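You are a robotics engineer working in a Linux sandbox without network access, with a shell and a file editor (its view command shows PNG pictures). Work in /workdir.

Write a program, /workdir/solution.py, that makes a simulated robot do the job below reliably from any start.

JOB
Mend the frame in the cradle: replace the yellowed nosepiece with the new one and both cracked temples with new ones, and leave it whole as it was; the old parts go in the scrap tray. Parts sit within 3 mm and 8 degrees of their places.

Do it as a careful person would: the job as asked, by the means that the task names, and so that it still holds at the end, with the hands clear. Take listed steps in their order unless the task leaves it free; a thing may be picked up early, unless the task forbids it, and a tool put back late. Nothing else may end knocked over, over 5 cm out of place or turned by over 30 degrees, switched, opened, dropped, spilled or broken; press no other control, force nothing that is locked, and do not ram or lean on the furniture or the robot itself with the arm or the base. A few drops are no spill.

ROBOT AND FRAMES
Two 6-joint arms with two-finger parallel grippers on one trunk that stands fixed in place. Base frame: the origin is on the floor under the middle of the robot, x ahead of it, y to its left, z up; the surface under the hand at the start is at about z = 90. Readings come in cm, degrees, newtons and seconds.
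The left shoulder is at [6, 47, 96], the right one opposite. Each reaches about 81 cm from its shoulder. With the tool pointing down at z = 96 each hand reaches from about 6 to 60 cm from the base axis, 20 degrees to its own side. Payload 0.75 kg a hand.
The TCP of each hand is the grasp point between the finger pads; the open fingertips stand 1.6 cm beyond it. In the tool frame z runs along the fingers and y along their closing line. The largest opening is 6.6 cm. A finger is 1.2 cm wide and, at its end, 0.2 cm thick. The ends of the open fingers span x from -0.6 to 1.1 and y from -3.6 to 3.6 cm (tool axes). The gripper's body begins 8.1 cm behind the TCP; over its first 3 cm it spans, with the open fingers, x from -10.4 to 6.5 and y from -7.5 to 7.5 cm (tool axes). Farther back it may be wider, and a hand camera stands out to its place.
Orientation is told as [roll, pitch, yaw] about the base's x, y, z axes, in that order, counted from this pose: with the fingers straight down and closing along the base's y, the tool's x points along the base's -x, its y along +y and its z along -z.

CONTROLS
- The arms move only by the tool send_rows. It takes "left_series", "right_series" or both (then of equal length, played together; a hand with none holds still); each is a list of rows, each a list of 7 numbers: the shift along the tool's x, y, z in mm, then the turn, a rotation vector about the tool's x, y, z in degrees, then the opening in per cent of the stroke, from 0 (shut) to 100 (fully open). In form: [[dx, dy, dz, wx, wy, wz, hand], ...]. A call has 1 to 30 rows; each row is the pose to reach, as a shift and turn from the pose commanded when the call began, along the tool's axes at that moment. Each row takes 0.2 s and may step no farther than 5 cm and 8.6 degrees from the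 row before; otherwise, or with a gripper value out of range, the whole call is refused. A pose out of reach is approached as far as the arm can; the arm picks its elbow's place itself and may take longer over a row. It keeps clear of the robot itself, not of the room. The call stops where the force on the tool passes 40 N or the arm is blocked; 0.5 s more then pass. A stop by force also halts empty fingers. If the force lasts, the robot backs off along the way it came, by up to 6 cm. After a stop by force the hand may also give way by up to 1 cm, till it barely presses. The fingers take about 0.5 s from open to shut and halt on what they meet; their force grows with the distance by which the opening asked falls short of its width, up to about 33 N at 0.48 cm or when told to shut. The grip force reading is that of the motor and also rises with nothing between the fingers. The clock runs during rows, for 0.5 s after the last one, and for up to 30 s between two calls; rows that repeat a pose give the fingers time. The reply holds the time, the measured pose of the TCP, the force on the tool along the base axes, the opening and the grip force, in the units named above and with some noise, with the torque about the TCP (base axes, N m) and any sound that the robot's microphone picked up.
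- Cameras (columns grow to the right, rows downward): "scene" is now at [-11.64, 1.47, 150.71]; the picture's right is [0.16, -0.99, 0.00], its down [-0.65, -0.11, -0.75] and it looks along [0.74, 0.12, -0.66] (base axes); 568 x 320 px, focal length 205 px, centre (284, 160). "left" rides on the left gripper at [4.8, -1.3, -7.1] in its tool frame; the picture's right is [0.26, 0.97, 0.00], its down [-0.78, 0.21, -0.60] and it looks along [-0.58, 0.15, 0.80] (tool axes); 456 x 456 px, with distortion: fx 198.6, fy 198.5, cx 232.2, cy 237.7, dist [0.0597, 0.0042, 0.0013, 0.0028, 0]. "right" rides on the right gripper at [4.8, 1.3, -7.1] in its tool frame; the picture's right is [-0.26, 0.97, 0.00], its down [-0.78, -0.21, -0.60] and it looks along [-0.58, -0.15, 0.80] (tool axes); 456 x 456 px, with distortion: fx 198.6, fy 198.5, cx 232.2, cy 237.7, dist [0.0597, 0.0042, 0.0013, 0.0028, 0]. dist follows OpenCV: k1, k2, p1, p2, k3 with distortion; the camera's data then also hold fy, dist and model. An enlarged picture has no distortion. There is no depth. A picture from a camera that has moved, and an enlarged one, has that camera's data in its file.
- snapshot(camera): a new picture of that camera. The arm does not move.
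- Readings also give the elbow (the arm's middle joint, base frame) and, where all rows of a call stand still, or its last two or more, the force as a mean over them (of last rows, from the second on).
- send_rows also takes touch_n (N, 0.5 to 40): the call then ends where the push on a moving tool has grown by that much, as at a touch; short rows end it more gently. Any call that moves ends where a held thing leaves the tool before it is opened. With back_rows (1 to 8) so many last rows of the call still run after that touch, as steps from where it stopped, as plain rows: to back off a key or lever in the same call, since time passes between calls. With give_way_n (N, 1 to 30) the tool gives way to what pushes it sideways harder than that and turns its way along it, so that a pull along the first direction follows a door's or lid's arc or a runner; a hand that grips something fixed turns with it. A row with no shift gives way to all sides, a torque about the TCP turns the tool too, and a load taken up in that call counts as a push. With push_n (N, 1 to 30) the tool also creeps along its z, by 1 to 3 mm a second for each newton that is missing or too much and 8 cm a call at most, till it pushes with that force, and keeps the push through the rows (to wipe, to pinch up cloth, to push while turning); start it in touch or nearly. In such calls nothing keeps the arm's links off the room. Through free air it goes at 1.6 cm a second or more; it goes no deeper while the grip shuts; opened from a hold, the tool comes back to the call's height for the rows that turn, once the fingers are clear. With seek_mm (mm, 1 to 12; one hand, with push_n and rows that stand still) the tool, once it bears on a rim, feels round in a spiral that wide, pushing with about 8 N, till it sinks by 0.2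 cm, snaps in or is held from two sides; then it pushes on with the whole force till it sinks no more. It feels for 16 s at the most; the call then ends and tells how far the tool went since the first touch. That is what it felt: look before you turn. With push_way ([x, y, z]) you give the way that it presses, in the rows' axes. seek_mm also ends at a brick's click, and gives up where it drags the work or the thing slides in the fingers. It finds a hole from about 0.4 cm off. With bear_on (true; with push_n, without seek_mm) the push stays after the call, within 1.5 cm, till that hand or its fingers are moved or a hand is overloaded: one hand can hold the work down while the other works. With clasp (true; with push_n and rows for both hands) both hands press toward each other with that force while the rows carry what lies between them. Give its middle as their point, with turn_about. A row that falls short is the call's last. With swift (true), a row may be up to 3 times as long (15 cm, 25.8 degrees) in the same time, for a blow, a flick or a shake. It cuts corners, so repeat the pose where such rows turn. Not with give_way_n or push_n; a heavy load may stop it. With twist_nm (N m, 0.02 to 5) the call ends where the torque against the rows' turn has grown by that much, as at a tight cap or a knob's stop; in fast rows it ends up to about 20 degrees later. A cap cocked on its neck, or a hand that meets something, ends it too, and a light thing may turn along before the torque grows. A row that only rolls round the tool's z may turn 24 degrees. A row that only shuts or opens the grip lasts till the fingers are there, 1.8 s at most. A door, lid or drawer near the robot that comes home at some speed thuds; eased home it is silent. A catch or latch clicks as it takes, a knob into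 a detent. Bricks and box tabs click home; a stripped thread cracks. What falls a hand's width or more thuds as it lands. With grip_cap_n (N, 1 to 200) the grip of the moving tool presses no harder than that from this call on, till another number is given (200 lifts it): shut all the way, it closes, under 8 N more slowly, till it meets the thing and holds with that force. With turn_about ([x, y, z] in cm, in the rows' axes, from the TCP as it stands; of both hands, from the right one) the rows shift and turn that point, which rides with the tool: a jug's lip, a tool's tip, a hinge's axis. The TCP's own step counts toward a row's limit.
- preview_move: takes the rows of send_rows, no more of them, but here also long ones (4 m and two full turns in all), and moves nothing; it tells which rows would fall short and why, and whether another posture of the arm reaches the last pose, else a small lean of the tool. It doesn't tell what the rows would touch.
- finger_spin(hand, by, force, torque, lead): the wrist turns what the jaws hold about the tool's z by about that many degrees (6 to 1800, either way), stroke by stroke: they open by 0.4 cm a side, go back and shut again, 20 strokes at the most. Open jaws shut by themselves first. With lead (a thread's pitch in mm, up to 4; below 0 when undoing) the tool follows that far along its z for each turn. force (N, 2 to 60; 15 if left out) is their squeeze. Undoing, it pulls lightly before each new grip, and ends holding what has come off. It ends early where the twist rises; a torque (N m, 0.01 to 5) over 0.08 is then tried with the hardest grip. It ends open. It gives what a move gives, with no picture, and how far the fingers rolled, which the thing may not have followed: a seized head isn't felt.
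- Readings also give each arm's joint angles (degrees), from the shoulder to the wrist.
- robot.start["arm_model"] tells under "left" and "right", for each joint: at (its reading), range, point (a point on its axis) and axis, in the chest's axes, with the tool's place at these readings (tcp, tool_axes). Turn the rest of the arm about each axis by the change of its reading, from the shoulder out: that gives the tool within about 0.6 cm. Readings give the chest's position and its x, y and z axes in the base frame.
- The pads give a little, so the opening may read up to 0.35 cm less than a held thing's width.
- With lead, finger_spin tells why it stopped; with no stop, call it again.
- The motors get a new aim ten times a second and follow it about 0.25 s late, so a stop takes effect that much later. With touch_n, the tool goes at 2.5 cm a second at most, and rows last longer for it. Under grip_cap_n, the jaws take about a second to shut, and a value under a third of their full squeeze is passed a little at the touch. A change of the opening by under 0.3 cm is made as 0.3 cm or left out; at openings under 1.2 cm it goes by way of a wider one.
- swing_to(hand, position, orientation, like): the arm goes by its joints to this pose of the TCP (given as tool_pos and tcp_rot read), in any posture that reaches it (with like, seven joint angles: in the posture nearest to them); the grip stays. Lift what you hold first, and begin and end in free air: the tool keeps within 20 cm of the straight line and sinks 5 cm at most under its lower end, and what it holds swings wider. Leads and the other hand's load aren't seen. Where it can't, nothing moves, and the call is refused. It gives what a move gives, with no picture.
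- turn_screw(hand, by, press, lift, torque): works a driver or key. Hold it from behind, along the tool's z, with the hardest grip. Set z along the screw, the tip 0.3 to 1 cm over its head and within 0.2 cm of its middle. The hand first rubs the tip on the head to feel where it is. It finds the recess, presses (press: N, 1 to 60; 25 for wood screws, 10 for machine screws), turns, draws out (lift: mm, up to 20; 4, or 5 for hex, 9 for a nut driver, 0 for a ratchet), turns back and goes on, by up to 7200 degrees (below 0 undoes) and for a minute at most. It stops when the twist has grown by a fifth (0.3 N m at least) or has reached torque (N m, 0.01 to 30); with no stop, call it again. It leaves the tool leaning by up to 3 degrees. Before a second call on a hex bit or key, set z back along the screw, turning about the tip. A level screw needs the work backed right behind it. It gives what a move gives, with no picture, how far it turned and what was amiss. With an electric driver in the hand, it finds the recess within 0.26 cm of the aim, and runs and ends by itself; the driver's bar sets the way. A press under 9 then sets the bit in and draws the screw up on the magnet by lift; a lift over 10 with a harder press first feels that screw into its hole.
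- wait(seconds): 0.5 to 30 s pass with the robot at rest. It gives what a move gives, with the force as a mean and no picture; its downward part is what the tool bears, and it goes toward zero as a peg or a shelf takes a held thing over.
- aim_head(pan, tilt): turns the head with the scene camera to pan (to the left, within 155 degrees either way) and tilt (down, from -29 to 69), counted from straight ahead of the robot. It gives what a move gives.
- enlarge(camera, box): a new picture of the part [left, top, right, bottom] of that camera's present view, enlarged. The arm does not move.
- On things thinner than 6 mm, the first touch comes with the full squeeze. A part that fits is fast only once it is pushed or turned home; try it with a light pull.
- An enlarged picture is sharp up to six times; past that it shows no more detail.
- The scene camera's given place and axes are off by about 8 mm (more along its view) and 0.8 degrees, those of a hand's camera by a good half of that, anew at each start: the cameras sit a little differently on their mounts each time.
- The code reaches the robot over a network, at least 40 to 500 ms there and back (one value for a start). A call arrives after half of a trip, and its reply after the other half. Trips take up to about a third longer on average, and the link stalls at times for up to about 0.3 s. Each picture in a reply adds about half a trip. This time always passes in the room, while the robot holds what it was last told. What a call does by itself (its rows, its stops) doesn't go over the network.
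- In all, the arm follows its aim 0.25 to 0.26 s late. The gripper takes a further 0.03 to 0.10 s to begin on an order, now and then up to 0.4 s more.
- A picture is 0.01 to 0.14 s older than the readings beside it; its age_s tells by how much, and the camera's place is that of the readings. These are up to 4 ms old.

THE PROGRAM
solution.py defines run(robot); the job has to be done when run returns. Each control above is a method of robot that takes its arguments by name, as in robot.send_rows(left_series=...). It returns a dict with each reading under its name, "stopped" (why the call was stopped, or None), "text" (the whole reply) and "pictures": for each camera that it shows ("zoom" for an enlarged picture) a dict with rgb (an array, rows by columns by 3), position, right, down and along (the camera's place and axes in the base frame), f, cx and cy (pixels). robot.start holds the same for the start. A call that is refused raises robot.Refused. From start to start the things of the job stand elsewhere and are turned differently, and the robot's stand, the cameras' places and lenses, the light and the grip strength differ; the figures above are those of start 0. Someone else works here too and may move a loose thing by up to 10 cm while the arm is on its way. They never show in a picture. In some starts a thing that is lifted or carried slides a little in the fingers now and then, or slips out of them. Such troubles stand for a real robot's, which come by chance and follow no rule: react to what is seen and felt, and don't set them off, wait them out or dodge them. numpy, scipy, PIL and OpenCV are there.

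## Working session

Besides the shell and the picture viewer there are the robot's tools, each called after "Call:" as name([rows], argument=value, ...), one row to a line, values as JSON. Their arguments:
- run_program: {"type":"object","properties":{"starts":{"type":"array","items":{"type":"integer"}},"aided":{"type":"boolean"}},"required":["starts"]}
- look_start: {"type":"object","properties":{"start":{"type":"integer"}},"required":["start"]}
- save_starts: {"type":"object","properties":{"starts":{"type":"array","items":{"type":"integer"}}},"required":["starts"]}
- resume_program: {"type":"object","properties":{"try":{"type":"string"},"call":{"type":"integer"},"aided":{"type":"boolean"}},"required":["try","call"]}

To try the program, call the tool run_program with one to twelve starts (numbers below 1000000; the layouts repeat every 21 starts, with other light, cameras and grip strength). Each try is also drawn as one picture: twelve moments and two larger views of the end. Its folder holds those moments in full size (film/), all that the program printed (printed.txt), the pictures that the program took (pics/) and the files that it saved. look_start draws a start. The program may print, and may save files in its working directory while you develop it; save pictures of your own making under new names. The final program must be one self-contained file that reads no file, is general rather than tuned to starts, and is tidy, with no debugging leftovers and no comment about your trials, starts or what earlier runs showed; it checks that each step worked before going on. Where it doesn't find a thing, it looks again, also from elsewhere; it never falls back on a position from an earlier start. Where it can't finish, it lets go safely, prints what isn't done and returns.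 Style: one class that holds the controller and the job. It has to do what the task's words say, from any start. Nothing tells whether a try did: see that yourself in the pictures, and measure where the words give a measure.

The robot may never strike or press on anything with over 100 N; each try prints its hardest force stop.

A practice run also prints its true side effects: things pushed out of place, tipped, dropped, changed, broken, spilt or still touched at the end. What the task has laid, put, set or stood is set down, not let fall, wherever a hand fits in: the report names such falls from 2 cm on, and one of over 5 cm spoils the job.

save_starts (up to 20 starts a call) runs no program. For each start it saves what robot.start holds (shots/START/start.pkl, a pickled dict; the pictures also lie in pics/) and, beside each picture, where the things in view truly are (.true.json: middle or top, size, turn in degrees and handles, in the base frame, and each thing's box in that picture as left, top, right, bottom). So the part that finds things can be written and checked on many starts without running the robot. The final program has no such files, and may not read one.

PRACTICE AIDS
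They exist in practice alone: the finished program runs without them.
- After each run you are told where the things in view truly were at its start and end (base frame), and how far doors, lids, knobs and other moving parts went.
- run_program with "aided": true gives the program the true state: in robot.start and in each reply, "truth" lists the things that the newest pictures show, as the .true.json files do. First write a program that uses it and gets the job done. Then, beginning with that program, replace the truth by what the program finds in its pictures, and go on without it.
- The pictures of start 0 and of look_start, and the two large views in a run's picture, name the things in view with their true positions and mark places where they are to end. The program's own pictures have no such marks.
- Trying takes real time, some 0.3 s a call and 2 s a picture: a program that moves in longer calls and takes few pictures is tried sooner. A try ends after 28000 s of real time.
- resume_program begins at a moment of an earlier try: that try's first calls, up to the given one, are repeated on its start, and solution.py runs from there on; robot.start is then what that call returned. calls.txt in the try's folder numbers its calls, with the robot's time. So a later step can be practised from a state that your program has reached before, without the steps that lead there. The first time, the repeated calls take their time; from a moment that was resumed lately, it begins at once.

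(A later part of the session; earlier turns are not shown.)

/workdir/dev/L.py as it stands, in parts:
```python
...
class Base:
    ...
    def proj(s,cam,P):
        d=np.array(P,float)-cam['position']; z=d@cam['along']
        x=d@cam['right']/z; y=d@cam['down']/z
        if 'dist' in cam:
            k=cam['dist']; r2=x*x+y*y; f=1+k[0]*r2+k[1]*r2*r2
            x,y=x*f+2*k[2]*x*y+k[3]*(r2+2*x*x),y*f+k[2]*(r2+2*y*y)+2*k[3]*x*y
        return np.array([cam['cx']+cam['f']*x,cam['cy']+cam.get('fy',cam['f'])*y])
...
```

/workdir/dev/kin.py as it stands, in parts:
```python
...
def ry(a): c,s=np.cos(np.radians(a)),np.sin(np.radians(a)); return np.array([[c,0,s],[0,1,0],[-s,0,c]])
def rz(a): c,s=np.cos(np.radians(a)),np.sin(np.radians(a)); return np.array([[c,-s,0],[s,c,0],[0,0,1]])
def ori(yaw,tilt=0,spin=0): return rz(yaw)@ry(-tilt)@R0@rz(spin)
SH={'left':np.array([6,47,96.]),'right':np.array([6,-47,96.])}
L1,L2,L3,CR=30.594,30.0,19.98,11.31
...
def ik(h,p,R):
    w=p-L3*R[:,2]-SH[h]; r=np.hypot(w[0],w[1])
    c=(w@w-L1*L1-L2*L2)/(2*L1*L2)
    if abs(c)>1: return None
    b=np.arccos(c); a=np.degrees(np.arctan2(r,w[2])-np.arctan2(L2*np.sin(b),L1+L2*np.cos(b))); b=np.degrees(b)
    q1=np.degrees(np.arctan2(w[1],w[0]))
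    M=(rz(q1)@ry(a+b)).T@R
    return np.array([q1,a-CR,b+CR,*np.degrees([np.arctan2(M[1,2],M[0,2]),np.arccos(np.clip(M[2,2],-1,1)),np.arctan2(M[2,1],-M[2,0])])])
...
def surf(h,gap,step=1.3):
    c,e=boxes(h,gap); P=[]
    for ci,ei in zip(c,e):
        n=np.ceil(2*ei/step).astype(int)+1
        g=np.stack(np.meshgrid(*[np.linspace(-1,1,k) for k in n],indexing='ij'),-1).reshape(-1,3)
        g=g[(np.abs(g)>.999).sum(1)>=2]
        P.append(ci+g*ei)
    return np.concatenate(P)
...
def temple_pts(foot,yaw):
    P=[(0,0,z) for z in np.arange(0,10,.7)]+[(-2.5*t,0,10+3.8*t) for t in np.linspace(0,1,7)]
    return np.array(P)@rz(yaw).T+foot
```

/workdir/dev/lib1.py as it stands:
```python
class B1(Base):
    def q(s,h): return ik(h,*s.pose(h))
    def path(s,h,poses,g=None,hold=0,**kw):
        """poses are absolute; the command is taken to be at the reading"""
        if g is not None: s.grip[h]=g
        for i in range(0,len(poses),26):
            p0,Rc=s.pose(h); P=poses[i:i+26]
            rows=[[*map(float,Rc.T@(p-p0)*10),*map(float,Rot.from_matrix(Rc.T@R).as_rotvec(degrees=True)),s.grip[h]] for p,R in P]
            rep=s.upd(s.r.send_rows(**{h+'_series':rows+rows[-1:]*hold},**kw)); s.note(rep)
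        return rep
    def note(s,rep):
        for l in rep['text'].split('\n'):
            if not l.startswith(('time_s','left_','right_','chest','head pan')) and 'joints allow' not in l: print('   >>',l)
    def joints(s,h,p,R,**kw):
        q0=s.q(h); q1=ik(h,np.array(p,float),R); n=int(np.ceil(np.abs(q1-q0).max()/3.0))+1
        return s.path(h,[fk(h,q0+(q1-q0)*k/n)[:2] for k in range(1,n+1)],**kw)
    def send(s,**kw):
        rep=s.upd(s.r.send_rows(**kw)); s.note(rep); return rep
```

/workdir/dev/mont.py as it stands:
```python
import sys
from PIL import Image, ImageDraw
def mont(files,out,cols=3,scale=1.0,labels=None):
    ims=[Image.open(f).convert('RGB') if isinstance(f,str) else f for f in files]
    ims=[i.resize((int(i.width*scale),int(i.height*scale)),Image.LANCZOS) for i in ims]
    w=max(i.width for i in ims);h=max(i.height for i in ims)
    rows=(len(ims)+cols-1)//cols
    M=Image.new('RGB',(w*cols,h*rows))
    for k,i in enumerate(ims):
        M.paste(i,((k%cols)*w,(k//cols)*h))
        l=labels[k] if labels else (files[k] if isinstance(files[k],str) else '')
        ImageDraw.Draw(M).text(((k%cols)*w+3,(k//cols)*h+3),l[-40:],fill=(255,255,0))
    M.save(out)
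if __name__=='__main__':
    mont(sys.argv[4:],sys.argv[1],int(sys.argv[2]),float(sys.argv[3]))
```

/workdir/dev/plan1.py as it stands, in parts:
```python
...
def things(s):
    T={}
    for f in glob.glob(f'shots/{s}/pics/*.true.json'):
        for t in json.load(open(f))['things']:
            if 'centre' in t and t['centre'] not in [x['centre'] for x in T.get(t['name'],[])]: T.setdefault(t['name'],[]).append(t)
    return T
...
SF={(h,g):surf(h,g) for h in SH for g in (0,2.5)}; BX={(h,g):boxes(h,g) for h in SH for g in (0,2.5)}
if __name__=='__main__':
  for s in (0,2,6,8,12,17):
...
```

Call:
resume_program(try="005_start0", call=33)

```text
start 0: the program ran to its end; ended at 119 s after 47 calls; force stops 1, the hardest at 52 N; side effects: mend left old is still touched; picture: runs/006_start0/film.png
truly, at the start (base frame, cm): glasses front middle [40.0, -1.0, 91.8], turned -90.0 degrees; new nosepiece middle [49.3, -25.4, 90.6], turned 81.0 degrees; new temple middle [39.6, -15.2, 97.9], turned -103.0 degrees; new temple middle [38.5, -19.9, 97.9], turned -103.0 degrees; cracked temple middle [39.9, 5.4, 98.9], turned -90.0 degrees; cracked temple middle [39.9, -7.3, 98.9], turned -90.0 degrees; scrap tray top [39.5, 17.5, 90.4], turned -90.0 degrees; spares board middle [35.6, -16.8, 91.7], turned -103.0 degrees; scrap tray middle [39.5, 17.5, 91.7], turned -90.0 degrees; blue round glasses left temple middle [55.4, -14.5, 92.9], turned to 0.0 degrees (shut 85.0, open 0.0); optical screwdriver middle [54.7, 17.4, 90.5], turned -84.0 degrees; glasses middle [62.0, -22.0, 92.5], turned 0.0 degrees; job tray middle [62.0, -14.0, 92.1], turned 0.0 degrees; right bench top drawer middle [41.6, -2.0, 77.3], slid to -0.0 (shut 0.0, open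 29.0); black glasses case lid middle [57.0, 36.0, 94.6], turned to -0.0 degrees (shut 0.0, open 105.0); blue round glasses right temple middle [68.6, -14.5, 92.9], turned to 0.0 degrees (shut 85.0, open 0.0)
truly, at the end (base frame, cm): glasses front middle [40.0, -1.1, 91.8], turned -89.0 degrees; new nosepiece middle [49.3, -25.4, 90.6], turned 81.0 degrees; new temple middle [39.6, -15.2, 97.9], turned -103.0 degrees; new temple middle [38.5, -19.9, 97.9], turned -103.0 degrees; yellowed nosepiece middle [40.2, -1.1, 92.6], turned -89.0 degrees; cracked temple middle [37.3, 20.2, 107.7], turned -88.0 degrees; cracked temple middle [40.0, -7.4, 98.9], turned -89.0 degrees; scrap tray top [39.5, 17.5, 90.4], turned -90.0 degrees; glasses middle [62.2, -22.0, 92.5], turned 1.0 degrees; blue round glasses left temple middle [55.6, -14.5, 92.9], turned to 0.0 degrees (shut 85.0, open 0.0); scrap tray middle [39.5, 17.5, 91.7], turned -90.0 degrees; job tray middle [62.1, -14.0, 92.1], turned 1.0 degrees; spares board middle [35.6, -16.8, 91.7], turned -103.0 degrees; optical screwdriver middle [54.7, 17.4, 90.5], turned -84.0 degrees; black glasses case lid middle [57.0, 36.0, 94.6], turned to -0.0 degrees (shut 0.0, open 105.0); glasses case middle [57.0, 36.0, 91.4], turned -90.0 degrees
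truly, parts that move: blue round glasses left temple turns from 85 (shut) to 0 (open) degrees: 0 at the start, 0 to 0 on the way, 0 at the end; right bench top drawer slides from 0 (shut) to 290 (open) mm: -0 at the start, -0 to -0 on the way, -0 at the end; black glasses case lid turns from 0 (shut) to 105 (open) degrees: -0 at the start, -0 to -0 on the way, -0 at the end; blue round glasses right temple turns from 85 (shut) to 0 (open) degrees: 0 at the start, 0 to 0 on the way, 0 at the end; nose pad pliers arm turns from 0 (shut) to 25 (open) degrees: -0 at the start, -0 to -0 on the way, -0 at the end
   >> stops so far: 1, the hardest at 52 N
   >> stopped in row 2 (right hand): the force on the tool passed its limit at 52 N (the readings are from after the stop); the commanded pose is now the measured one
   >> stops so far: 1, the hardest at 52 N
   >> stops so far: 1, the hardest at 52 N
 left t 51.4 pos [38.29, 8.08, 101.62] [-1.6, -44.3, -89.5] F [8.0, -6.1, -0.4] gap 0.73 33.1 stop None
   >> stops so far: 1, the hardest at 52 N
   >> stops so far: 1, the hardest at 52 N
   >> stops so far: 1, the hardest at 52 N
no foot2
   >> stops so far: 1, the hardest at 52 N
   >> stops so far: 1, the hardest at 52 N
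   >> stops so far: 1, the hardest at 52 N
no sock2
no sock3
   >> stops so far: 1, the hardest at 52 N
   >> stops so far: 1, the hardest at 52 N
   >> stops so far: 1, the hardest at 52 N
   >> stops so far: 1, the hardest at 52 N
   >> stops so far: 1, the hardest at 52 N
   >> stops so far: 1, the hardest at 52 N
   >> stops so far: 1, the hardest at 52 N
   >> stops so far: 1, the hardest at 52 N
   >> stops so far: 1, the hardest at 52 N
   >> stops so far: 1, the hardest at 52 N
   >> stops so far: 1, the hardest at 52 N
   >> stops so far: 1, the hardest at 52 N
   >> stops so far: 1, the hardest at 52 N
   >> stops so far: 1, the hardest at 52 N
   >> stops so far: 1, the hardest at 52 N
   >> stops so far: 1, the hardest at 52 N
   >> stops so far: 1, the hardest at 52 N
   >> stops so far: 1, the hardest at 52 N
   >> stops so far: 1, the hardest at 52 N
```

```bash
cd /workdir; sed -i "s/and 'joints allow' not in l/and 'joints allow' not in l and 'stops so far' not in l/" dev/lib0.py dev/lib1.py; cat dev/lib0.py dev/kin.py dev/lib1.py > dev/L.py; python3 - <<'E'
import pickle,sys
sys.path.insert(0,'dev')
from mont import mont
from PIL import Image
o=pickle.load(open('runs/006_start0/views.pkl','rb'))
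mont([Image.fromarray(x[3]['rgb']) for x in o],'dev/m.png',3,1,[x[0] for x in o])
E
```

```text
(no output)
```

View /workdir/dev/m.png

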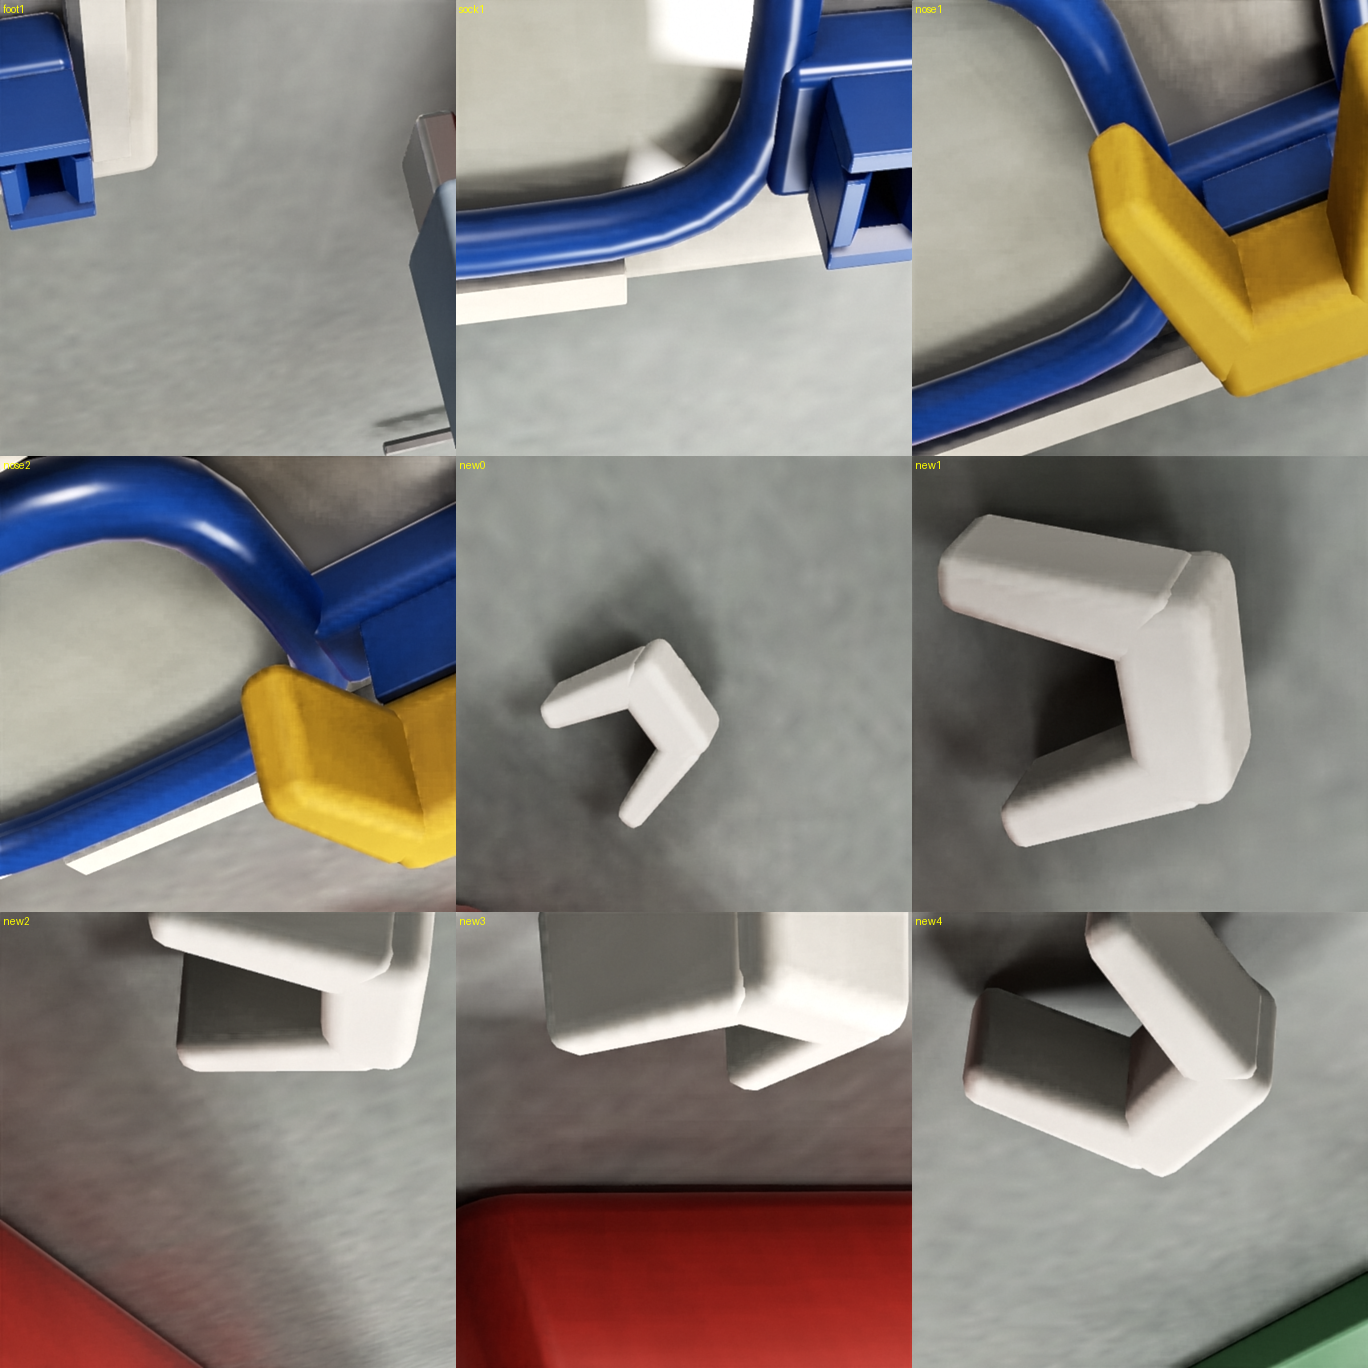

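```bash
cd /workdir; cat > dev/util.py <<'E'
import json,numpy as np,cv2,pickle,sys
from PIL import Image
sys.path.insert(0,'/workdir/dev')
from mont import mont
def load(f):
    d=json.load(open(f[:-4]+'.json')); d={k:(np.array(v) if isinstance(v,list) else v) for k,v in d.items()}
    d['rgb']=np.array(Image.open(f).convert('RGB')); return d
def rect(z,x0,x1,y0,y1,h,s=60,grid=1):
    uu,vv=np.meshgrid(np.arange(int((y1-y0)*s)),np.arange(int((x1-x0)*s)))
    P=np.stack([x1-vv/s,y1-uu/s,np.full(uu.shape,h)],-1); d=P-z['position']; dz=d@z['along']
    im=cv2.remap(z['rgb'],(z['cx']+z['f']*(d@z['right'])/dz).astype('f4'),(z['cy']+z['f']*(d@z['down'])/dz).astype('f4'),cv2.INTER_CUBIC)
    for x in np.arange(np.ceil(x0),x1,grid):
        v=int((x1-x)*s); cv2.line(im,(0,v),(im.shape[1],v),(0,255,0),1); cv2.putText(im,'%g'%x,(2,v-2),0,.4,(255,0,0))
    for y in np.arange(np.ceil(y0),y1,grid):
        u=int((y1-y)*s); cv2.line(im,(u,0),(u,im.shape[0]),(0,255,0),1); cv2.putText(im,'%g'%y,(u+2,12),0,.4,(255,0,0))
    return Image.fromarray(im)
E
python3 - <<'E'
import sys; sys.path.insert(0,'dev')
from util import *
a=rect(load('runs/002_start0/pics/009_zoom.png'),36,45,-9,9,91.4)
b=rect(load('runs/002_start0/pics/001_zoom.png'),36,45,-9,9,91.4)
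mont([a,b],'dev/m.png',1,1)
E
```

```text
(no output)
```

View /workdir/dev/m.png

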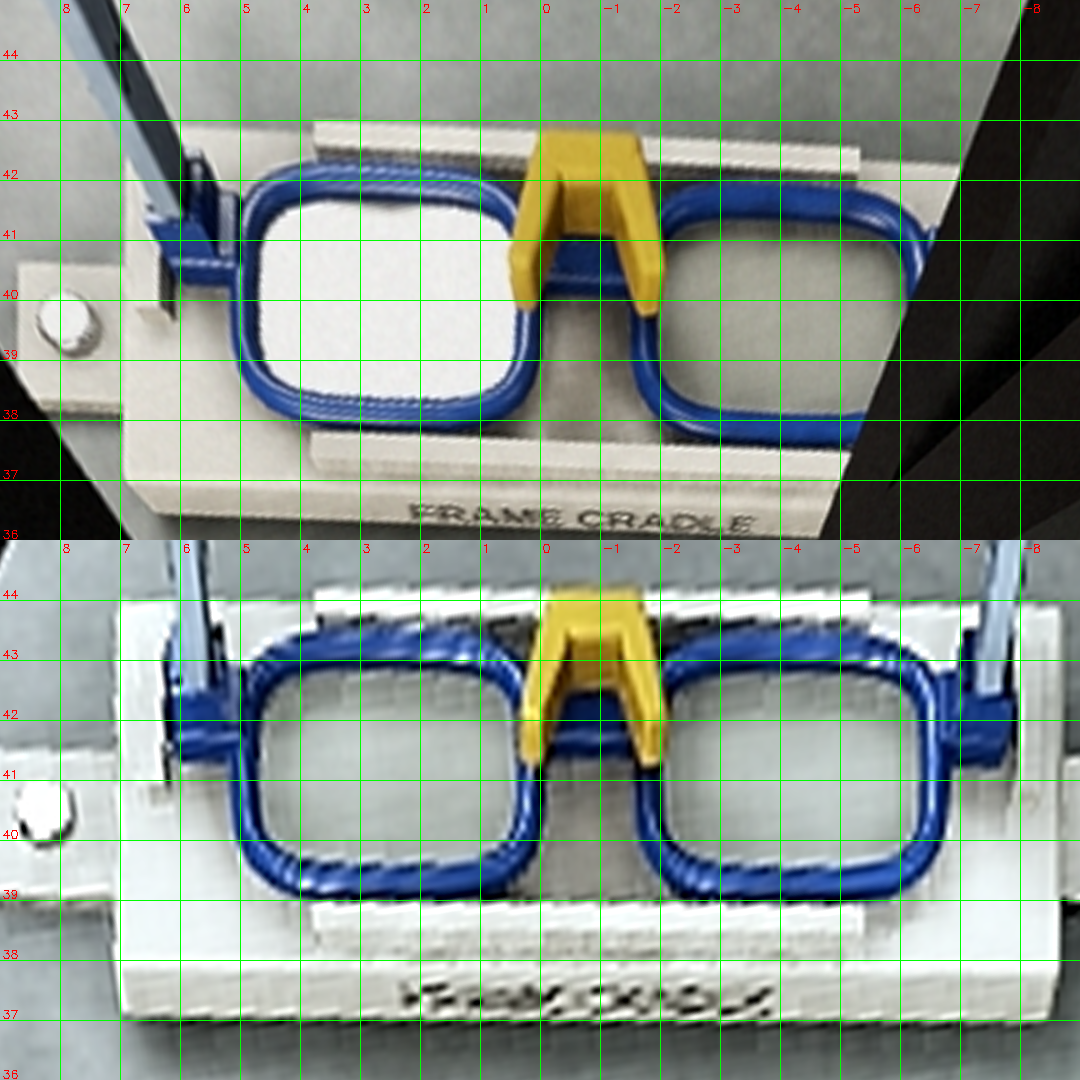

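```bash
cd /workdir; cat > dev/vis.py <<'E'
import numpy as np, cv2
from scipy.spatial.transform import Rotation as Rot
from kin import rx,ry,rz
def pose(R=np.eye(3),p=(0,0,0)):
    T=np.eye(4); T[:3,:3]=R; T[:3,3]=p; return T
def inv(T): return pose(T[:3,:3].T,-T[:3,:3].T@T[:3,3])
def put(T,P): return np.asarray(P,float)@T[:3,:3].T+T[:3,3]
def turn(w): return Rot.from_rotvec(w,degrees=True).as_matrix()
def angle(R): return Rot.from_matrix(R).as_rotvec(degrees=True)
CORN=np.array([(x,y,z) for x in(-1,1) for y in(-1,1) for z in(-1,1)],float)
OCT=np.array([(1,0,0),(0,1,0),(0,0,1),(1,1,0),(1,0,1),(0,1,1),(1,1,1)],float); OCT/=np.linalg.norm(OCT,axis=1)[:,None]
def block(c,size,r=0,R=np.eye(3)):
    P=CORN*(np.array(size)/2-r)
    if r: P=(P[:,None]+CORN[:,None]*OCT*r*1.04).reshape(-1,3)
    return P@R.T+c
def span(x0,x1,y0,y1,z0,z1,r=0): return block([(x0+x1)/2,(y0+y1)/2,(z0+z1)/2],[x1-x0,y1-y0,z1-z0],r)
class View:
    def __init__(s,pic,fix=np.eye(4)):
        s.rgb=pic['rgb']; s.f=pic['f']; s.c=np.array([pic['cx'],pic['cy']],float)
        s.read=pose(np.stack([pic['right'],pic['down'],pic['along']],1),pic['position'])
        s.read[:3,:3]=Rot.from_matrix(s.read[:3,:3]).as_matrix()
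        s.T=fix@s.read; s.h,s.w=s.rgb.shape[:2]
        s.img=cv2.GaussianBlur(s.rgb.astype('f4'),(0,0),.8); s.masks={}
    def local(s,P): return (P-s.T[:3,3])@s.T[:3,:3]
    def pix(s,P):
        Q=s.local(P); return Q[...,:2]/np.maximum(Q[...,2:],.3)*s.f+s.c
    def ray(s,uv):
        uv=np.asarray(uv,float); d=np.concatenate([(uv-s.c)/s.f,np.ones(uv.shape[:-1]+(1,))],-1)@s.T[:3,:3].T
        return d/np.linalg.norm(d,axis=-1,keepdims=True)
    def ground(s,uv,z):
        d=s.ray(uv); return s.T[:3,3]+d*((z-s.T[2,3])/d[...,2:])
    def mask(s,colour):
        if colour not in s.masks:
            r,g,b=np.moveaxis(s.img,2,0)
            if colour=='blue': m=((b-np.maximum(r,g))/(b+12)-.28)/.14
            elif colour=='green': m=((g-np.maximum(r,b))/(g+12)-.10)/.08
            elif colour=='red': m=((r-np.maximum(g,b))/(r+12)-.3)/.15
            elif colour=='yellow': m=((np.minimum(r,1.3*g)-b)/(r+12)-.45)/.15
            s.masks[colour]=np.clip(m,0,1).astype('f4')
        return s.masks[colour]
    def cover(s,pieces,scale=1):
        m=np.zeros((round(s.h*scale),round(s.w*scale)),'u1')
        for P in pieces:
            if s.local(P)[:,2].min()>.5:
                uv=(s.pix(P)+.5)*scale-.5
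                cv2.fillConvexPoly(m,np.round(cv2.convexHull(uv.astype('f4'))*16).astype('i4'),1,shift=4)
        return m
    def at(s,img,uv):
        uv=np.asarray(uv,'f4'); return cv2.remap(img,uv[...,0].reshape(len(uv),-1),uv[...,1].reshape(len(uv),-1),cv2.INTER_LINEAR,borderMode=cv2.BORDER_REPLICATE)
    def outline(s,pieces,hide=(),step=4):
        """samples of the silhouette: piece, vertex a, vertex b, share; point, pixel, normal"""
        out=[]
        for k,P in enumerate(pieces):
            z=s.local(P)[:,2]
            if z.min()<.5: continue
            uv=s.pix(P)
            if (uv.max(0)<0).any() or (uv.min(0)>(s.w,s.h)).any(): continue
            a=cv2.convexHull(uv.astype('f4'),returnPoints=False)[:,0]; b=np.roll(a,-1)
            e=uv[b]-uv[a]; L=np.linalg.norm(e,axis=1)+1e-9; cum=np.r_[0,np.cumsum(L)]
            d=np.arange(step/2,cum[-1],step); i=np.searchsorted(cum,d)-1; t=(d-cum[i])/L[i]
            t3=t*z[a[i]]/(t*z[a[i]]+(1-t)*z[b[i]])
            out.append(np.c_[np.full(len(i),k),a[i],b[i],t3,P[a[i]]+t3[:,None]*(P[b[i]]-P[a[i]]),uv[a[i]]+t[:,None]*e[i],e[i,1]/L[i],-e[i,0]/L[i]])
        if not out: return np.zeros((0,11))
        S=np.concatenate(out); S=S[(S[:,7]>3)&(S[:,8]>3)&(S[:,7]<s.w-4)&(S[:,8]<s.h-4)]
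        o=np.round(S[:,7:9]+2*S[:,9:11]).astype(int); keep=s.cover(pieces)[o[:,1],o[:,0]]==0
        if len(hide): keep&=cv2.dilate(s.cover(hide),np.ones((7,7),'u1'))[o[:,1],o[:,0]]==0
        return S[keep]
    def edges(s,uv,n,reach,colour):
        """offset of the nearest fitting edge along each normal, and its weight"""
        m=int(reach)+5; d=np.arange(-m,m+1.); pts=uv[:,None]+d[None,:,None]*n[:,None]
        C=s.at(s.img,pts); G=np.zeros(C.shape[:2]); G[:,1:-1]=np.linalg.norm(C[:,2:]-C[:,:-2],axis=2)
        inside=(pts>0).all(2)&(pts<(s.w-1,s.h-1)).all(2)
        if colour:
            M=s.at(s.mask(colour),pts); E=np.zeros_like(G); E[:,3:-3]=np.clip(M[:,:-6]-M[:,6:],0,1); E*=G/(G+25)
        else: E=G/(G+25)
        E[:,:5]=0; E[:,-5:]=0; E*=inside
        i=np.argmax(E*np.exp(-.5*(d/max(reach*.8,1.5))**2),1); r=np.arange(len(i)); w=E[r,i]; i=np.clip(i,5,len(d)-6)
        j=i[:,None]+np.arange(-2,3); i=j[r,np.argmax(G[r[:,None],j],1)]
        j=i[:,None]+np.arange(-2,3); g=np.maximum(G[r[:,None],j]-.5*G[r,i][:,None],0)+1e-6
        off=(g*d[j]).sum(1)/g.sum(1)
        return off,np.where(w>.15,w,0),C[r,np.minimum(i+3,len(d)-1)]
def fit(pieces,T,views,colour,sig,reaches=(16,10,6,4,3,3),hide=(),T0=None,centre=None):
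    """refine pose T; sig: prior spread (3 cm, 3 degrees) about T0 in the world's axes"""
    T0=T if T0 is None else T0; centre=np.concatenate(pieces).mean(0) if centre is None else centre
    for reach in reaches:
        W=[put(T,P) for P in pieces]; c=put(T,centre); J=[];off=[];wt=[]
        for v in views:
            S=v.outline(W,hide)
            if not len(S): continue
            o,w,out=v.edges(S[:,7:9],S[:,9:11],reach,colour); Q=v.local(S[:,4:7]); n=S[:,9:11]
            g=v.f/Q[:,2:]*np.c_[n,-(n*Q[:,:2]).sum(1)/Q[:,2]]@v.T[:3,:3].T
            J.append(np.c_[g,np.radians(np.cross(S[:,4:7]-c,g))]); off.append(o); wt.append(w)
        if not J: return T,0,0
        J,off,wt=map(np.concatenate,(J,off,wt))
        x0=np.r_[put(T0,centre)-c,angle(T0[:3,:3]@T[:3,:3].T)]; P=np.diag(1/np.array(sig,float)**2)*(6+reach**2/2); x=np.zeros(6)
        for k in (1.,.6,.4,.3,.3):
            w=wt/(1+((off-J@x)/max(.7,reach*k))**2)
            x=np.linalg.solve(J.T@(J*w[:,None])+P,J.T@(w*off)+P@x0)
        R=turn(x[3:]); T=pose(R,c+x[:3]-R@c)@T
    good=(wt>0)&(np.abs(off-J@x)<1.5)
    return T,good.mean(),good.sum()
def coarse(pieces,T,v,colour,shift,rolls=(-6,-3,0,3,6),scales=(.9,.95,1,1.05,1.1),hide=()):
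    """slide the silhouette over the colour mask; returns the corrected pose"""
    k=.35; M=cv2.resize(v.mask(colour),None,fx=k,fy=k,interpolation=cv2.INTER_AREA); pad=int(shift*k)+1
    c=put(T,np.concatenate(pieces).mean(0)); eye=v.T[:3,3]; a=(c-eye)/np.linalg.norm(c-eye); best=(-1e9,T)
    M=np.pad(M-.25,pad); u=v.pix(c)
    for roll in rolls:
        for sc in scales:
            R=turn(a*roll); U=pose(R,eye+(c-eye)*sc-R@c)@T
            m=v.cover([put(U,P) for P in pieces],k).astype('f4')
            if not m.any(): continue
            r=cv2.matchTemplate(M,m,cv2.TM_CCORR)/np.sqrt(m.sum()); _,s,_,loc=cv2.minMaxLoc(r)
            if s>best[0]: best=(s,U,(np.array(loc)-pad)/k)
    if len(best)<3: return T
    _,U,d=best; u=np.clip(u,0,(v.w,v.h)); r0,r1=v.ray(u),v.ray(u+d); R=turn(np.degrees(np.cross(r0,r1)))
    return pose(R,eye-R@eye)@U
def draw(v,W,hide=(),col=(255,0,0),im=None,k=1):
    im=cv2.resize(v.rgb,None,fx=k,fy=k,interpolation=cv2.INTER_CUBIC) if im is None else im
    for u in v.outline(W,hide,3)[:,7:9]: im[int(round((u[1]+.5)*k-.5)),int(round((u[0]+.5)*k-.5))]=col
    return im
E
cat > dev/ba.py <<'E'
from util import *
from vis import *
from scipy.optimize import least_squares
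def bundle(make,par,views,colour,free,hide=lambda i:(),reaches=(8,5,3,3,2.5),prior={},verbose=True):
    """views: list of lists sharing one correction; object at the origin of each view's world"""
    p0=dict(par)
    for reach in reaches:
        W=make(par); data=[]
        for gi,g in enumerate(views):
            for v in g:
                S=v.outline(W,hide(gi))
                if not len(S): continue
                o,w,_=v.edges(S[:,7:9],S[:,9:11],reach,colour); k=w>0; S=S[k]
                data.append((gi,v,S,S[:,7:9]+o[k,None]*S[:,9:11],w[k]))
        def res(x,split=False):
            q={**par,**dict(zip(free,x))}; W=make(q); st=np.r_[0,np.cumsum([len(P) for P in W])]; V=np.concatenate(W); out=[]
            X=x[len(free):].reshape(-1,6)
            for gi,v,S,tg,w in data:
                o=st[S[:,0].astype(int)]; P=V[o+S[:,1].astype(int)]*(1-S[:,3:4])+V[o+S[:,2].astype(int)]*S[:,3:4]
                P=P@turn(X[gi,3:]).T+X[gi,:3]
                out.append(((v.pix(P)-tg)*S[:,9:11]).sum(1)*np.sqrt(w))
            if split: return out
            out.append([(q[n]-p0[n])/prior.get(n,.3) for n in free]); out.append((X/[1,1,1,5,5,5]).ravel())
            return np.concatenate(out)
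        r=least_squares(res,np.r_[[par[n] for n in free],np.zeros(6*len(views))],loss='cauchy',f_scale=max(.6,reach/5),x_scale='jac',max_nfev=12)
        if verbose and reach==reaches[-1]: print('med',[round(float(np.median(np.abs(o))),2) for o in res(r.x,True)])
        par={**par,**dict(zip(free,r.x))}
        for g,x in zip(views,r.x[len(free):].reshape(-1,6)):
            for v in g: v.T=inv(pose(turn(x[3:]),x[:3]))@v.T
    return {k:round(float(v),3) for k,v in par.items()}
E
cat > dev/models.py <<'E'
from vis import *
FP=dict(cy=3.35,a=1.92,b=2.3,n=3.3,r=.22,rz=.22,z=1.42,cx=0.,ex0=.4,ex1=1.8,ey0=5.7,ey1=6.8,ez0=1.2,ez1=1.7,er=.08,sx=1.1,sy=6.35,sw=1.1,st=.8,sz=2.5,bx0=.35,bx1=1.45,bz0=1.2,bz1=1.65,br=.08,nx=.9,nw=.8,nt=1.,nz=2.3)
def frame(p):
    N=32; t=np.arange(N+1)*2*np.pi/N; c,s=np.cos(t),np.sin(t); e=2/p['n']
    C=np.c_[p['a']*np.sign(c)*abs(c)**e,p['b']*np.sign(s)*abs(s)**e,0*t]
    D=np.c_[np.sign(c)*abs(c)**(2-e)/p['a'],np.sign(s)*abs(s)**(2-e)/p['b'],0*t]; D/=np.linalg.norm(D,axis=1)[:,None]
    u=np.arange(16)*np.pi/8
    ring=C[:,None]+D[:,None]*(p['r']*np.cos(u))[:,None]+np.outer(p['rz']*np.sin(u),[0,0,1])+[p['cx'],p['cy'],p['z']]
    half=[np.r_[ring[i],ring[i+1]] for i in range(N)]
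    half+=[span(p['ex0'],p['ex1'],p['ey0'],p['ey1'],p['ez0'],p['ez1'],p['er']),span(p['sx']-p['sw']/2,p['sx']+p['sw']/2,p['sy']-p['st']/2,p['sy']+p['st']/2,1.6,p['sz'])]
    return half+[P*[1,-1,1] for P in half]+[span(p['bx0'],p['bx1'],-1.1,1.1,p['bz0'],p['bz1'],p['br']),span(p['nx']-p['nw']/2,p['nx']+p['nw']/2,-p['nt']/2,p['nt']/2,1.6,p['nz'])]
NP=dict(bx=.7,by=1.3,h=1.,br=.1,wl=1.7,wt=.35,wa=20.,wx=-.65,wy=.75,wr=.1,wz=0.,wh=1.,px=.35,py=.5,pl=.55)
def nose(p):
    """origin: where the peg leaves the bar"""
    out=[block([0,0,p['h']/2],[p['bx'],p['by'],p['h']],p['br'])]
    for s in (1,-1): out.append(block([p['wx'],s*p['wy'],p['h']/2+p['wz']],[p['wl'],p['wt'],p['wh']],p['wr'],rz(-s*p['wa'])))
    return out+[span(-p['px']/2,p['px']/2,-p['py']/2,p['py']/2,-p['pl'],.1)]
TP=dict(w=.76,t=.4,l=9.5,r=.05,ea=35.,el=4.,ew=.7,pw=.5,pt=.26,pl=.6,w2=.76,t2=.4)
def temple(p):
    """origin: where the peg leaves the shank"""
    R=ry(-p['ea'])
    return [block([0,0,p['l']/2],[p['w'],p['t'],p['l']],p['r']),block(np.array([0,0,p['l']])+R[:,2]*p['el']/2,[p['ew'],p['t'],p['el']],p['r'],R),span(-p['pw']/2,p['pw']/2,-p['pt']/2,p['pt']/2,-p['pl'],.1)]
E
cat > dev/t1.py <<'E'
from ba import *
from models import *
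F=pose(p=[40,-1,90]); W=frame(FP)
hideN=[P+[.9,0,2.35] for P in nose(NP)]; hT={s:[P+[1.1,6.35*s,2.5] for P in temple(TP)[:2]] for s in (1,-1)}
d='runs/002_start0/pics/'
groups=[[load(d+f) for f in ('009_zoom.png','005_zoom.png','006_zoom.png')],[load(d+'001_zoom.png')],[load('runs/003_start0/pics/053_zoom.png')],[load('runs/005_start0/pics/012_zoom.png')]]
G=[];ims=[]
for g in groups:
    vs=[View(p,inv(F)) for p in g]; hide=hideN+hT[1]+hT[-1]
    T=coarse(W,np.eye(4),vs[0],'blue',110)
    T,q,n=fit(W,T,vs[:1],'blue',[2,2,2,6,6,6],hide=[put(T,P) for P in hide]); 
    for v in vs: v.T=inv(T)@v.T
    C=F@inv(T)@inv(F); print(q,n,np.round(angle(C[:3,:3]),1),np.round((F@vs[0].T)[:3,3]-vs[0].read[:3,3],2))
    G.append(vs)
par=bundle(frame,FP,G,'blue',[k for k in FP if k not in('sy','z','cx','nx','nw','nt','nz','er','br')],lambda i:hide)
print(par)
W=frame(par)
mont([Image.fromarray(draw(v,W,hide)) for g in G for v in g],'dev/m.png',3,1)
E
time python3 dev/t1.py
```

```text
0.4873417721518987 154 [-0.7  2.5  1.4] [ 0.71 -0.38  0.63]
0.7341040462427746 127 [0.3 1.1 0.6] [ 0.8  -1.05 -0.07]
0.5728643216080402 228 [-0.9  0.9 -7.8] [ 0.6   0.23 -0.03]
0.49370277078085645 196 [-1.9  1.8  2.3] [-0.1  -0.51  0.48]
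med [0.32, 0.45, 0.35, 0.32, 0.56, 0.27]
{'cy': 3.318, 'a': 1.881, 'b': 2.366, 'n': 3.565, 'r': 0.237, 'rz': 0.227, 'z': 1.42, 'cx': 0.0, 'ex0': 0.254, 'ex1': 2.069, 'ey0': 4.188, 'ey1': 6.672, 'ez0': 1.166, 'ez1': 1.46, 'er': 0.08, 'sx': 0.706, 'sy': 6.35, 'sw': 0.635, 'st': 1.113, 'sz': 2.375, 'bx0': 0.345, 'bx1': 1.509, 'bz0': 1.182, 'bz1': 1.66, 'br': 0.08, 'nx': 0.9, 'nw': 0.8, 'nt': 1.0, 'nz': 2.3}
real	0m3.425s
user	0m4.964s
sys	0m0.155s
```

View /workdir/dev/m.png

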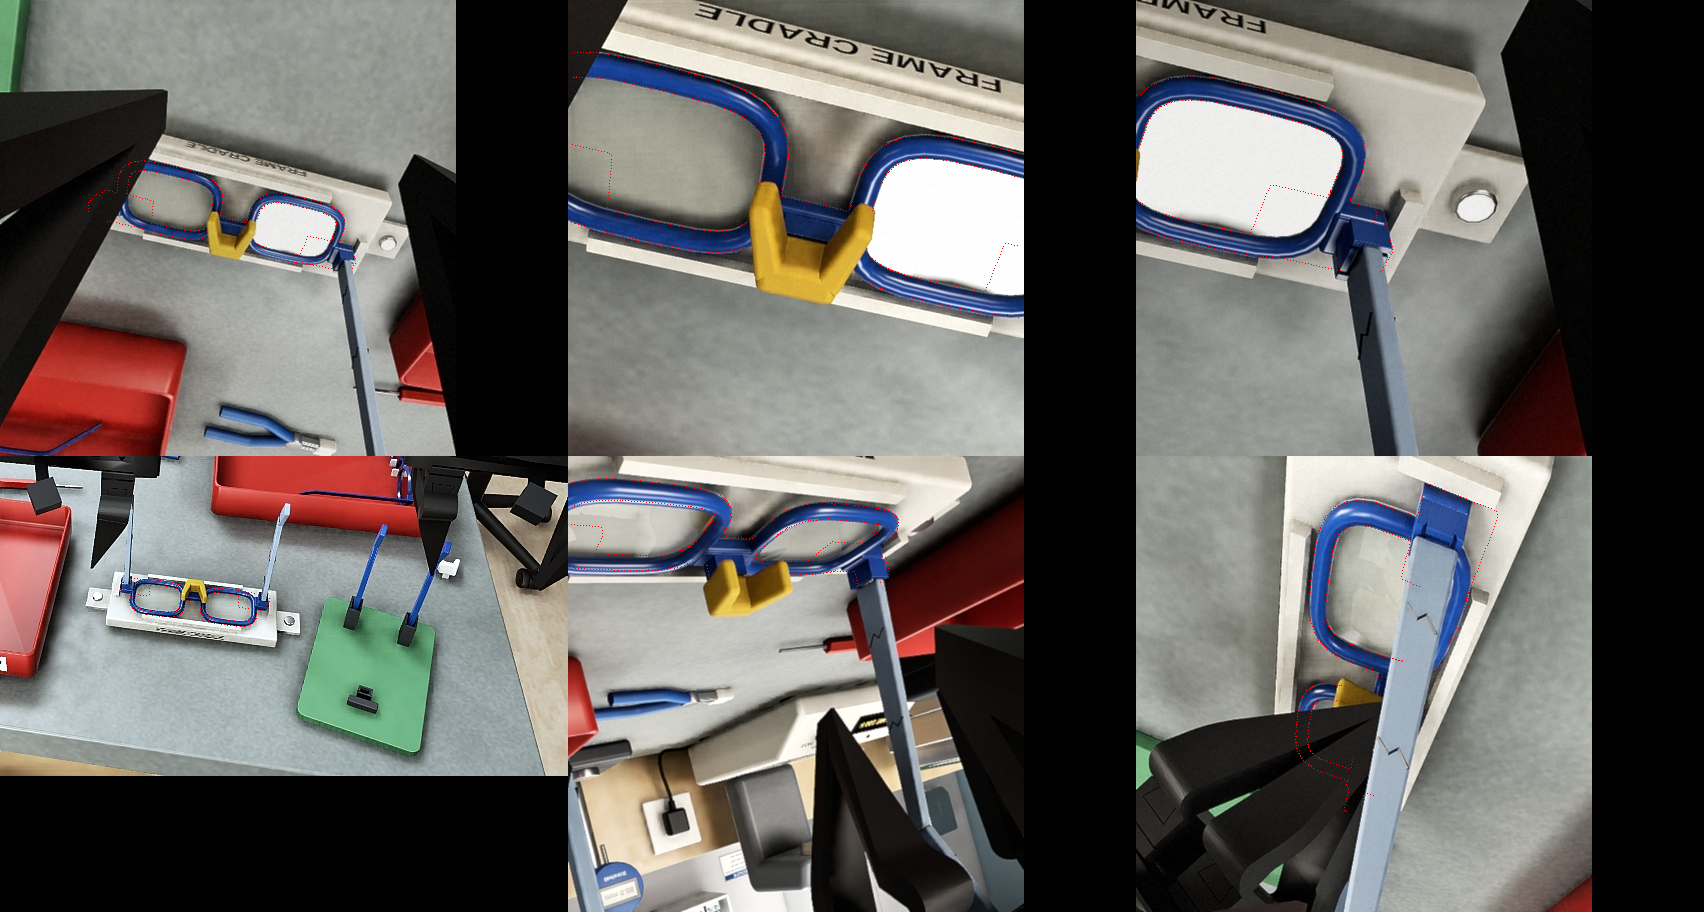

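Call:
save_starts(starts=[22,23,30,32,35,36,37,38])

```text
shots/22: start.pkl, pics/000_scene.true.json, pics/000_right.true.json, pics/000_left.true.json
shots/23: start.pkl, pics/000_scene.true.json, pics/000_right.true.json, pics/000_left.true.json
shots/30: start.pkl, pics/000_scene.true.json, pics/000_right.true.json, pics/000_left.true.json
shots/32: start.pkl, pics/000_scene.true.json, pics/000_right.true.json, pics/000_left.true.json
shots/35: start.pkl, pics/000_scene.true.json, pics/000_right.true.json, pics/000_left.true.json
shots/36: start.pkl, pics/000_scene.true.json, pics/000_right.true.json, pics/000_left.true.json
shots/37: start.pkl, pics/000_scene.true.json, pics/000_right.true.json, pics/000_left.true.json
shots/38: start.pkl, pics/000_scene.true.json, pics/000_right.true.json, pics/000_left.true.json
```

```bash
cd /workdir; cat > dev/plan2.py <<'E'
import sys,json,glob,itertools; sys.path.insert(0,'dev')
from kin import *
from plan1 import things
BODY={h:np.array([(-2.6,3.3,-7.6,7.6,-10.4,-7.5),(-3.7,1.5,-2.1,2.1,-14,-10),(-10.7,-3.5,-2.3,2.3,-14.4,-9.8),(3.3,6.6,sg*1.4-1.3,sg*1.4+1.3,-9.5,-6.9),(-2.8,2.8,-3,3,-22.5,-14)]) for h,sg in(('left',-1),('right',1))}
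def sdf(h,gap,P):
    x,y,z=np.moveaxis(P,-1,0); m=1.6-z; ax=np.abs(x-.2); ay=np.abs(y)-gap/2
    d=np.maximum.reduce([-m,-7.5-z,(ax-.55-.34*m)*.95,ax-2.8,-ay,(ay-.2-.37*m)*.94,ay-2.5])
    for b in BODY[h]:
        e=np.abs(P-(b[::2]+b[1::2])/2)-(b[1::2]-b[::2])/2
        d=np.minimum(d,np.sqrt((np.maximum(e,0)**2).sum(-1))+np.minimum(e.max(-1),0))
    return d
def ok(h,p,R):
    q=ik(h,p,R)
    return q is not None and q[2]>CR+14 and q[1]<68 and 10<q[4]<122 and abs(q[3])<165 and abs(q[5])<168
def boxpts(c,size,yaw=0,step=1.2):
    g=np.stack(np.meshgrid(*[np.linspace(-s/2,s/2,int(s/step)+2) for s in size[:2]],[0],indexing='ij'),-1).reshape(-1,3)
    return g@rz(yaw).T+c
SF={(h,g):surf(h,g,1.8) for h in SH for g in (0,2.5)}
def clear(h,gap,p,R,obs): return sdf(h,gap,np.einsum('nkj,nji->nki',obs[None]-p[:,None],R)).min(1)
rng=np.random.default_rng(0)
if __name__=='__main__':
  for s in map(int,sys.argv[1:]):
    T=things(s); C=np.array(T['glasses front'][0]['centre']); C[2]=90
    new=[temple_pts(np.array(t['centre'])+rz(t['yaw']+90)@[1.2,0,-6.9],t['yaw']+90) for t in T['new temple']]
    yaw=T['new temple'][0]['yaw']+90; bc=np.mean([t['centre'] for t in T['new temple']],0)-rz(yaw)@[3.6,0,0]; bc[2]=90.8
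    low=np.concatenate([boxpts(bc,(14,10),yaw),boxpts(C+[0,0,1.7],(6,15.6)),boxpts(bc+rz(yaw)@[-3.5,0,1.2],(2.5,2.5),yaw)])
    old={sd:temple_pts(C+[1.1,6.35*sd,1.9],0) for sd in (1,-1)}
    for sd,other in ((1,True),(-1,False),(-1,True),(1,False)):
        obs=np.concatenate(new+([old[-sd]] if other else []))
        H=[]
        for name,tip in (('nose',[.6,0,3.4]),('rl',[0,-3.3,1.7]),('ll',[0,3.3,1.7])):
          for k in range(5000):
            a=(rng.uniform(-40,100),rng.uniform(0,66),rng.uniform(-180,180)); R=ori(*a); p=C+tip-1.6*R[:,2]
            if ok('right',p,R) and ok('right',p+[0,0,2.5],R): H.append((name,a,p,R))
        hp=np.array([h[2] for h in H]); hR=np.array([h[3] for h in H])
        S=np.einsum('nij,kj->nki',hR,SF['right',0])+hp[:,None]
        dh=np.minimum(clear('right',0,hp,hR,np.concatenate([obs,old[sd]]))-.3,S[:,SF['right',0][:,2]<-3,2].min(1)-90)
        k=dh>.8; H=[h for h,a in zip(H,k) if a]; hp,hR,S,dh=hp[k],hR[k],S[k],dh[k]
        if len(H): dh=np.minimum(dh,np.array([sdf('right',0,(low[np.linalg.norm(low-p-1.6*R[:,2],axis=1)>3]-p)@R).min() for p,R in zip(hp,hR)])+.3)
        P=[]
        for z,yaw,tilt,spin in itertools.product((6.5,8,9.5,11),(0,15,-15,-30,-45,-60,-75,-90,-105,-135,180),(40,50,60,70,80),(0,180)):
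            R=ori(yaw,tilt,spin); p=C+[1.1,6.35*sd,z]-.7*R[:,2]
            if not (ok('left',p,R) and ok('left',p+[0,0,2.5],R)): continue
            if (SF['left',2.5]@R.T+p)[:,2].min()<94.5: continue
            d=min(sdf('left',2.5,(obs-p)@R).min()-.3,sdf('left',2.5,(old[sd]-p)@R).min()+1.)
            if d>1: P.append((d,(z,yaw,tilt,spin),p,R))
        best={}
        for name in ('nose','rl','ll'):
            idx=[i for i in np.argsort(-dh) if H[i][0]==name and dh[i]>.8][:250]
            if not idx: continue
            for d,a,p,R in P:
                dd=sdf('left',2.5,(S[idx][:,::2]-p)@R).min(1); sc=np.minimum(np.minimum(dd*.7,dh[idx]),d); i=sc.argmax()
                key=(name,'sq' if a[1]%90==0 else 'dg')
                if sc[i]>best.get(key,(0,))[0]: best[key]=(round(float(sc[i]),1),tuple(int(v) for v in H[idx[i]][1]),a)
        print(s,C[:2],'side',sd,'other' if other else 'alone',' | '.join(f'{k[0]} {k[1]} {v[0]} {v[1]} {v[2]}'.replace(', ',',') for k,v in best.items() if k[0]=='nose' or v[0]>1.5),flush=True)
E
python3 dev/plan2.py 0 12 8 > dev/a.txt & python3 dev/plan2.py 2 6 7 > dev/b.txt; wait; cat dev/a.txt dev/b.txt
```

```text
0 [40. -1.] side 1 other nose sq 2.2 (16,48,-179) (9.5,-90,70,0) | nose dg 2.2 (12,33,-95) (9.5,-135,70,0) | rl sq 1.8 (-24,27,-128) (9.5,-90,70,0) | rl dg 1.9 (-30,26,-135) (6.5,-105,60,0) | ll dg 1.7 (39,36,121) (11,-135,80,0) | ll sq 1.7 (31,38,108) (9.5,-90,60,0)
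0 [40. -1.] side -1 alone nose sq 0.8 (-27,49,-108) (11,0,60,180) | nose dg 0.8 (1,48,3) (11,-105,60,180)
0 [40. -1.] side -1 other nose sq 0.6 (-27,56,-4) (11,0,60,180) | nose dg 0.7 (-19,58,-7) (9.5,-15,40,180)
0 [40. -1.] side 1 alone nose sq 2.2 (91,28,-33) (11,0,80,0) | nose dg 2.2 (31,30,175) (9.5,-135,70,0) | rl sq 2.2 (-28,5,-154) (8,-90,60,0) | rl dg 2.2 (-3,10,-128) (9.5,-75,60,0) | ll sq 1.8 (79,36,-92) (9.5,-90,70,0) | ll dg 1.8 (79,36,-92) (11,-105,70,0)
12 [45. -6.] side 1 other nose sq 2.2 (11,51,-91) (9.5,-90,70,0) | nose dg 2.2 (13,42,-94) (9.5,-105,70,0) | rl sq 1.9 (-28,26,-132) (9.5,-90,70,0) | rl dg 1.9 (-28,26,-132) (6.5,-105,60,0) | ll dg 1.6 (46,35,129) (11,-105,80,0) | ll sq 1.6 (46,35,129) (11,-90,80,0)
12 [45. -6.] side -1 alone 
12 [45. -6.] side -1 other nose dg 0.2 (7,60,12) (11,-60,50,0)
12 [45. -6.] side 1 alone nose sq 2.2 (99,27,-20) (11,0,80,0) | nose dg 2.2 (43,27,141) (9.5,-105,70,0) | rl sq 2.2 (15,11,-107) (9.5,-90,70,0) | rl dg 2.2 (15,11,-107) (9.5,-105,70,0) | ll sq 1.9 (88,37,-90) (6.5,-90,40,0) | ll dg 1.9 (88,37,-90) (6.5,-75,50,0)
8 [40.  9.] side 1 other nose sq 2.2 (11,46,-97) (9.5,-90,70,0) | nose dg 2.2 (11,46,-97) (9.5,-135,70,0) | ll dg 1.7 (28,37,108) (6.5,-135,60,0) | ll sq 1.6 (22,39,107) (9.5,-90,50,0)
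8 [40.  9.] side -1 alone nose sq 1.4 (4,60,32) (11,-90,50,180) | nose dg 2.0 (1,49,8) (9.5,-135,50,0)
8 [40.  9.] side -1 other nose dg 1.7 (9,55,76) (8,-135,40,180) | nose sq 0.9 (0,58,-134) (11,0,40,0)
8 [40.  9.] side 1 alone nose sq 2.2 (89,31,-26) (11,0,80,0) | nose dg 2.2 (63,29,-143) (9.5,-135,70,0) | rl sq 2.1 (38,18,-168) (9.5,-90,70,0) | rl dg 2.1 (38,18,-168) (9.5,-135,70,0) | ll sq 1.9 (86,37,87) (6.5,-90,40,0) | ll dg 1.9 (86,37,87) (6.5,-105,40,0)
2 [40. 19.] side 1 other nose sq 1.6 (44,56,67) (6.5,-90,40,0) | nose dg 1.6 (44,56,67) (6.5,-45,40,0)
2 [40. 19.] side -1 alone nose dg 1.4 (31,60,-15) (9.5,-135,40,0) | nose sq 1.2 (36,63,2) (11,-90,70,180)
2 [40. 19.] side -1 other nose dg 1.3 (35,60,-125) (9.5,-135,40,0)
2 [40. 19.] side 1 alone nose sq 2.2 (56,48,-168) (9.5,-90,70,0) | nose dg 2.2 (56,48,-168) (9.5,-135,70,0)
6 [45. 19.] side 1 other 
6 [45. 19.] side -1 alone nose dg 0.8 (47,62,-131) (9.5,-135,50,0) | nose sq 0.5 (47,62,-131) (11,-90,70,180)
6 [45. 19.] side -1 other nose dg 1.1 (44,61,-20) (9.5,-135,40,0)
6 [45. 19.] side 1 alone nose sq 1.5 (40,62,9) (11,-90,80,0) | nose dg 1.5 (40,62,9) (11,-135,70,180)
7 [40. 19.] side 1 other nose sq 1.5 (35,58,0) (11,-90,80,0) | nose dg 1.5 (35,58,0) (11,-135,80,0)
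7 [40. 19.] side -1 alone nose dg 1.2 (30,61,-16) (6.5,-135,50,0) | nose sq 1.0 (37,58,0) (11,-90,70,180)
7 [40. 19.] side -1 other nose dg 1.2 (37,58,-121) (9.5,-135,40,0)
7 [40. 19.] side 1 alone nose sq 2.2 (57,49,-95) (9.5,-90,70,0) | nose dg 2.2 (57,49,-95) (9.5,-135,70,0)
```

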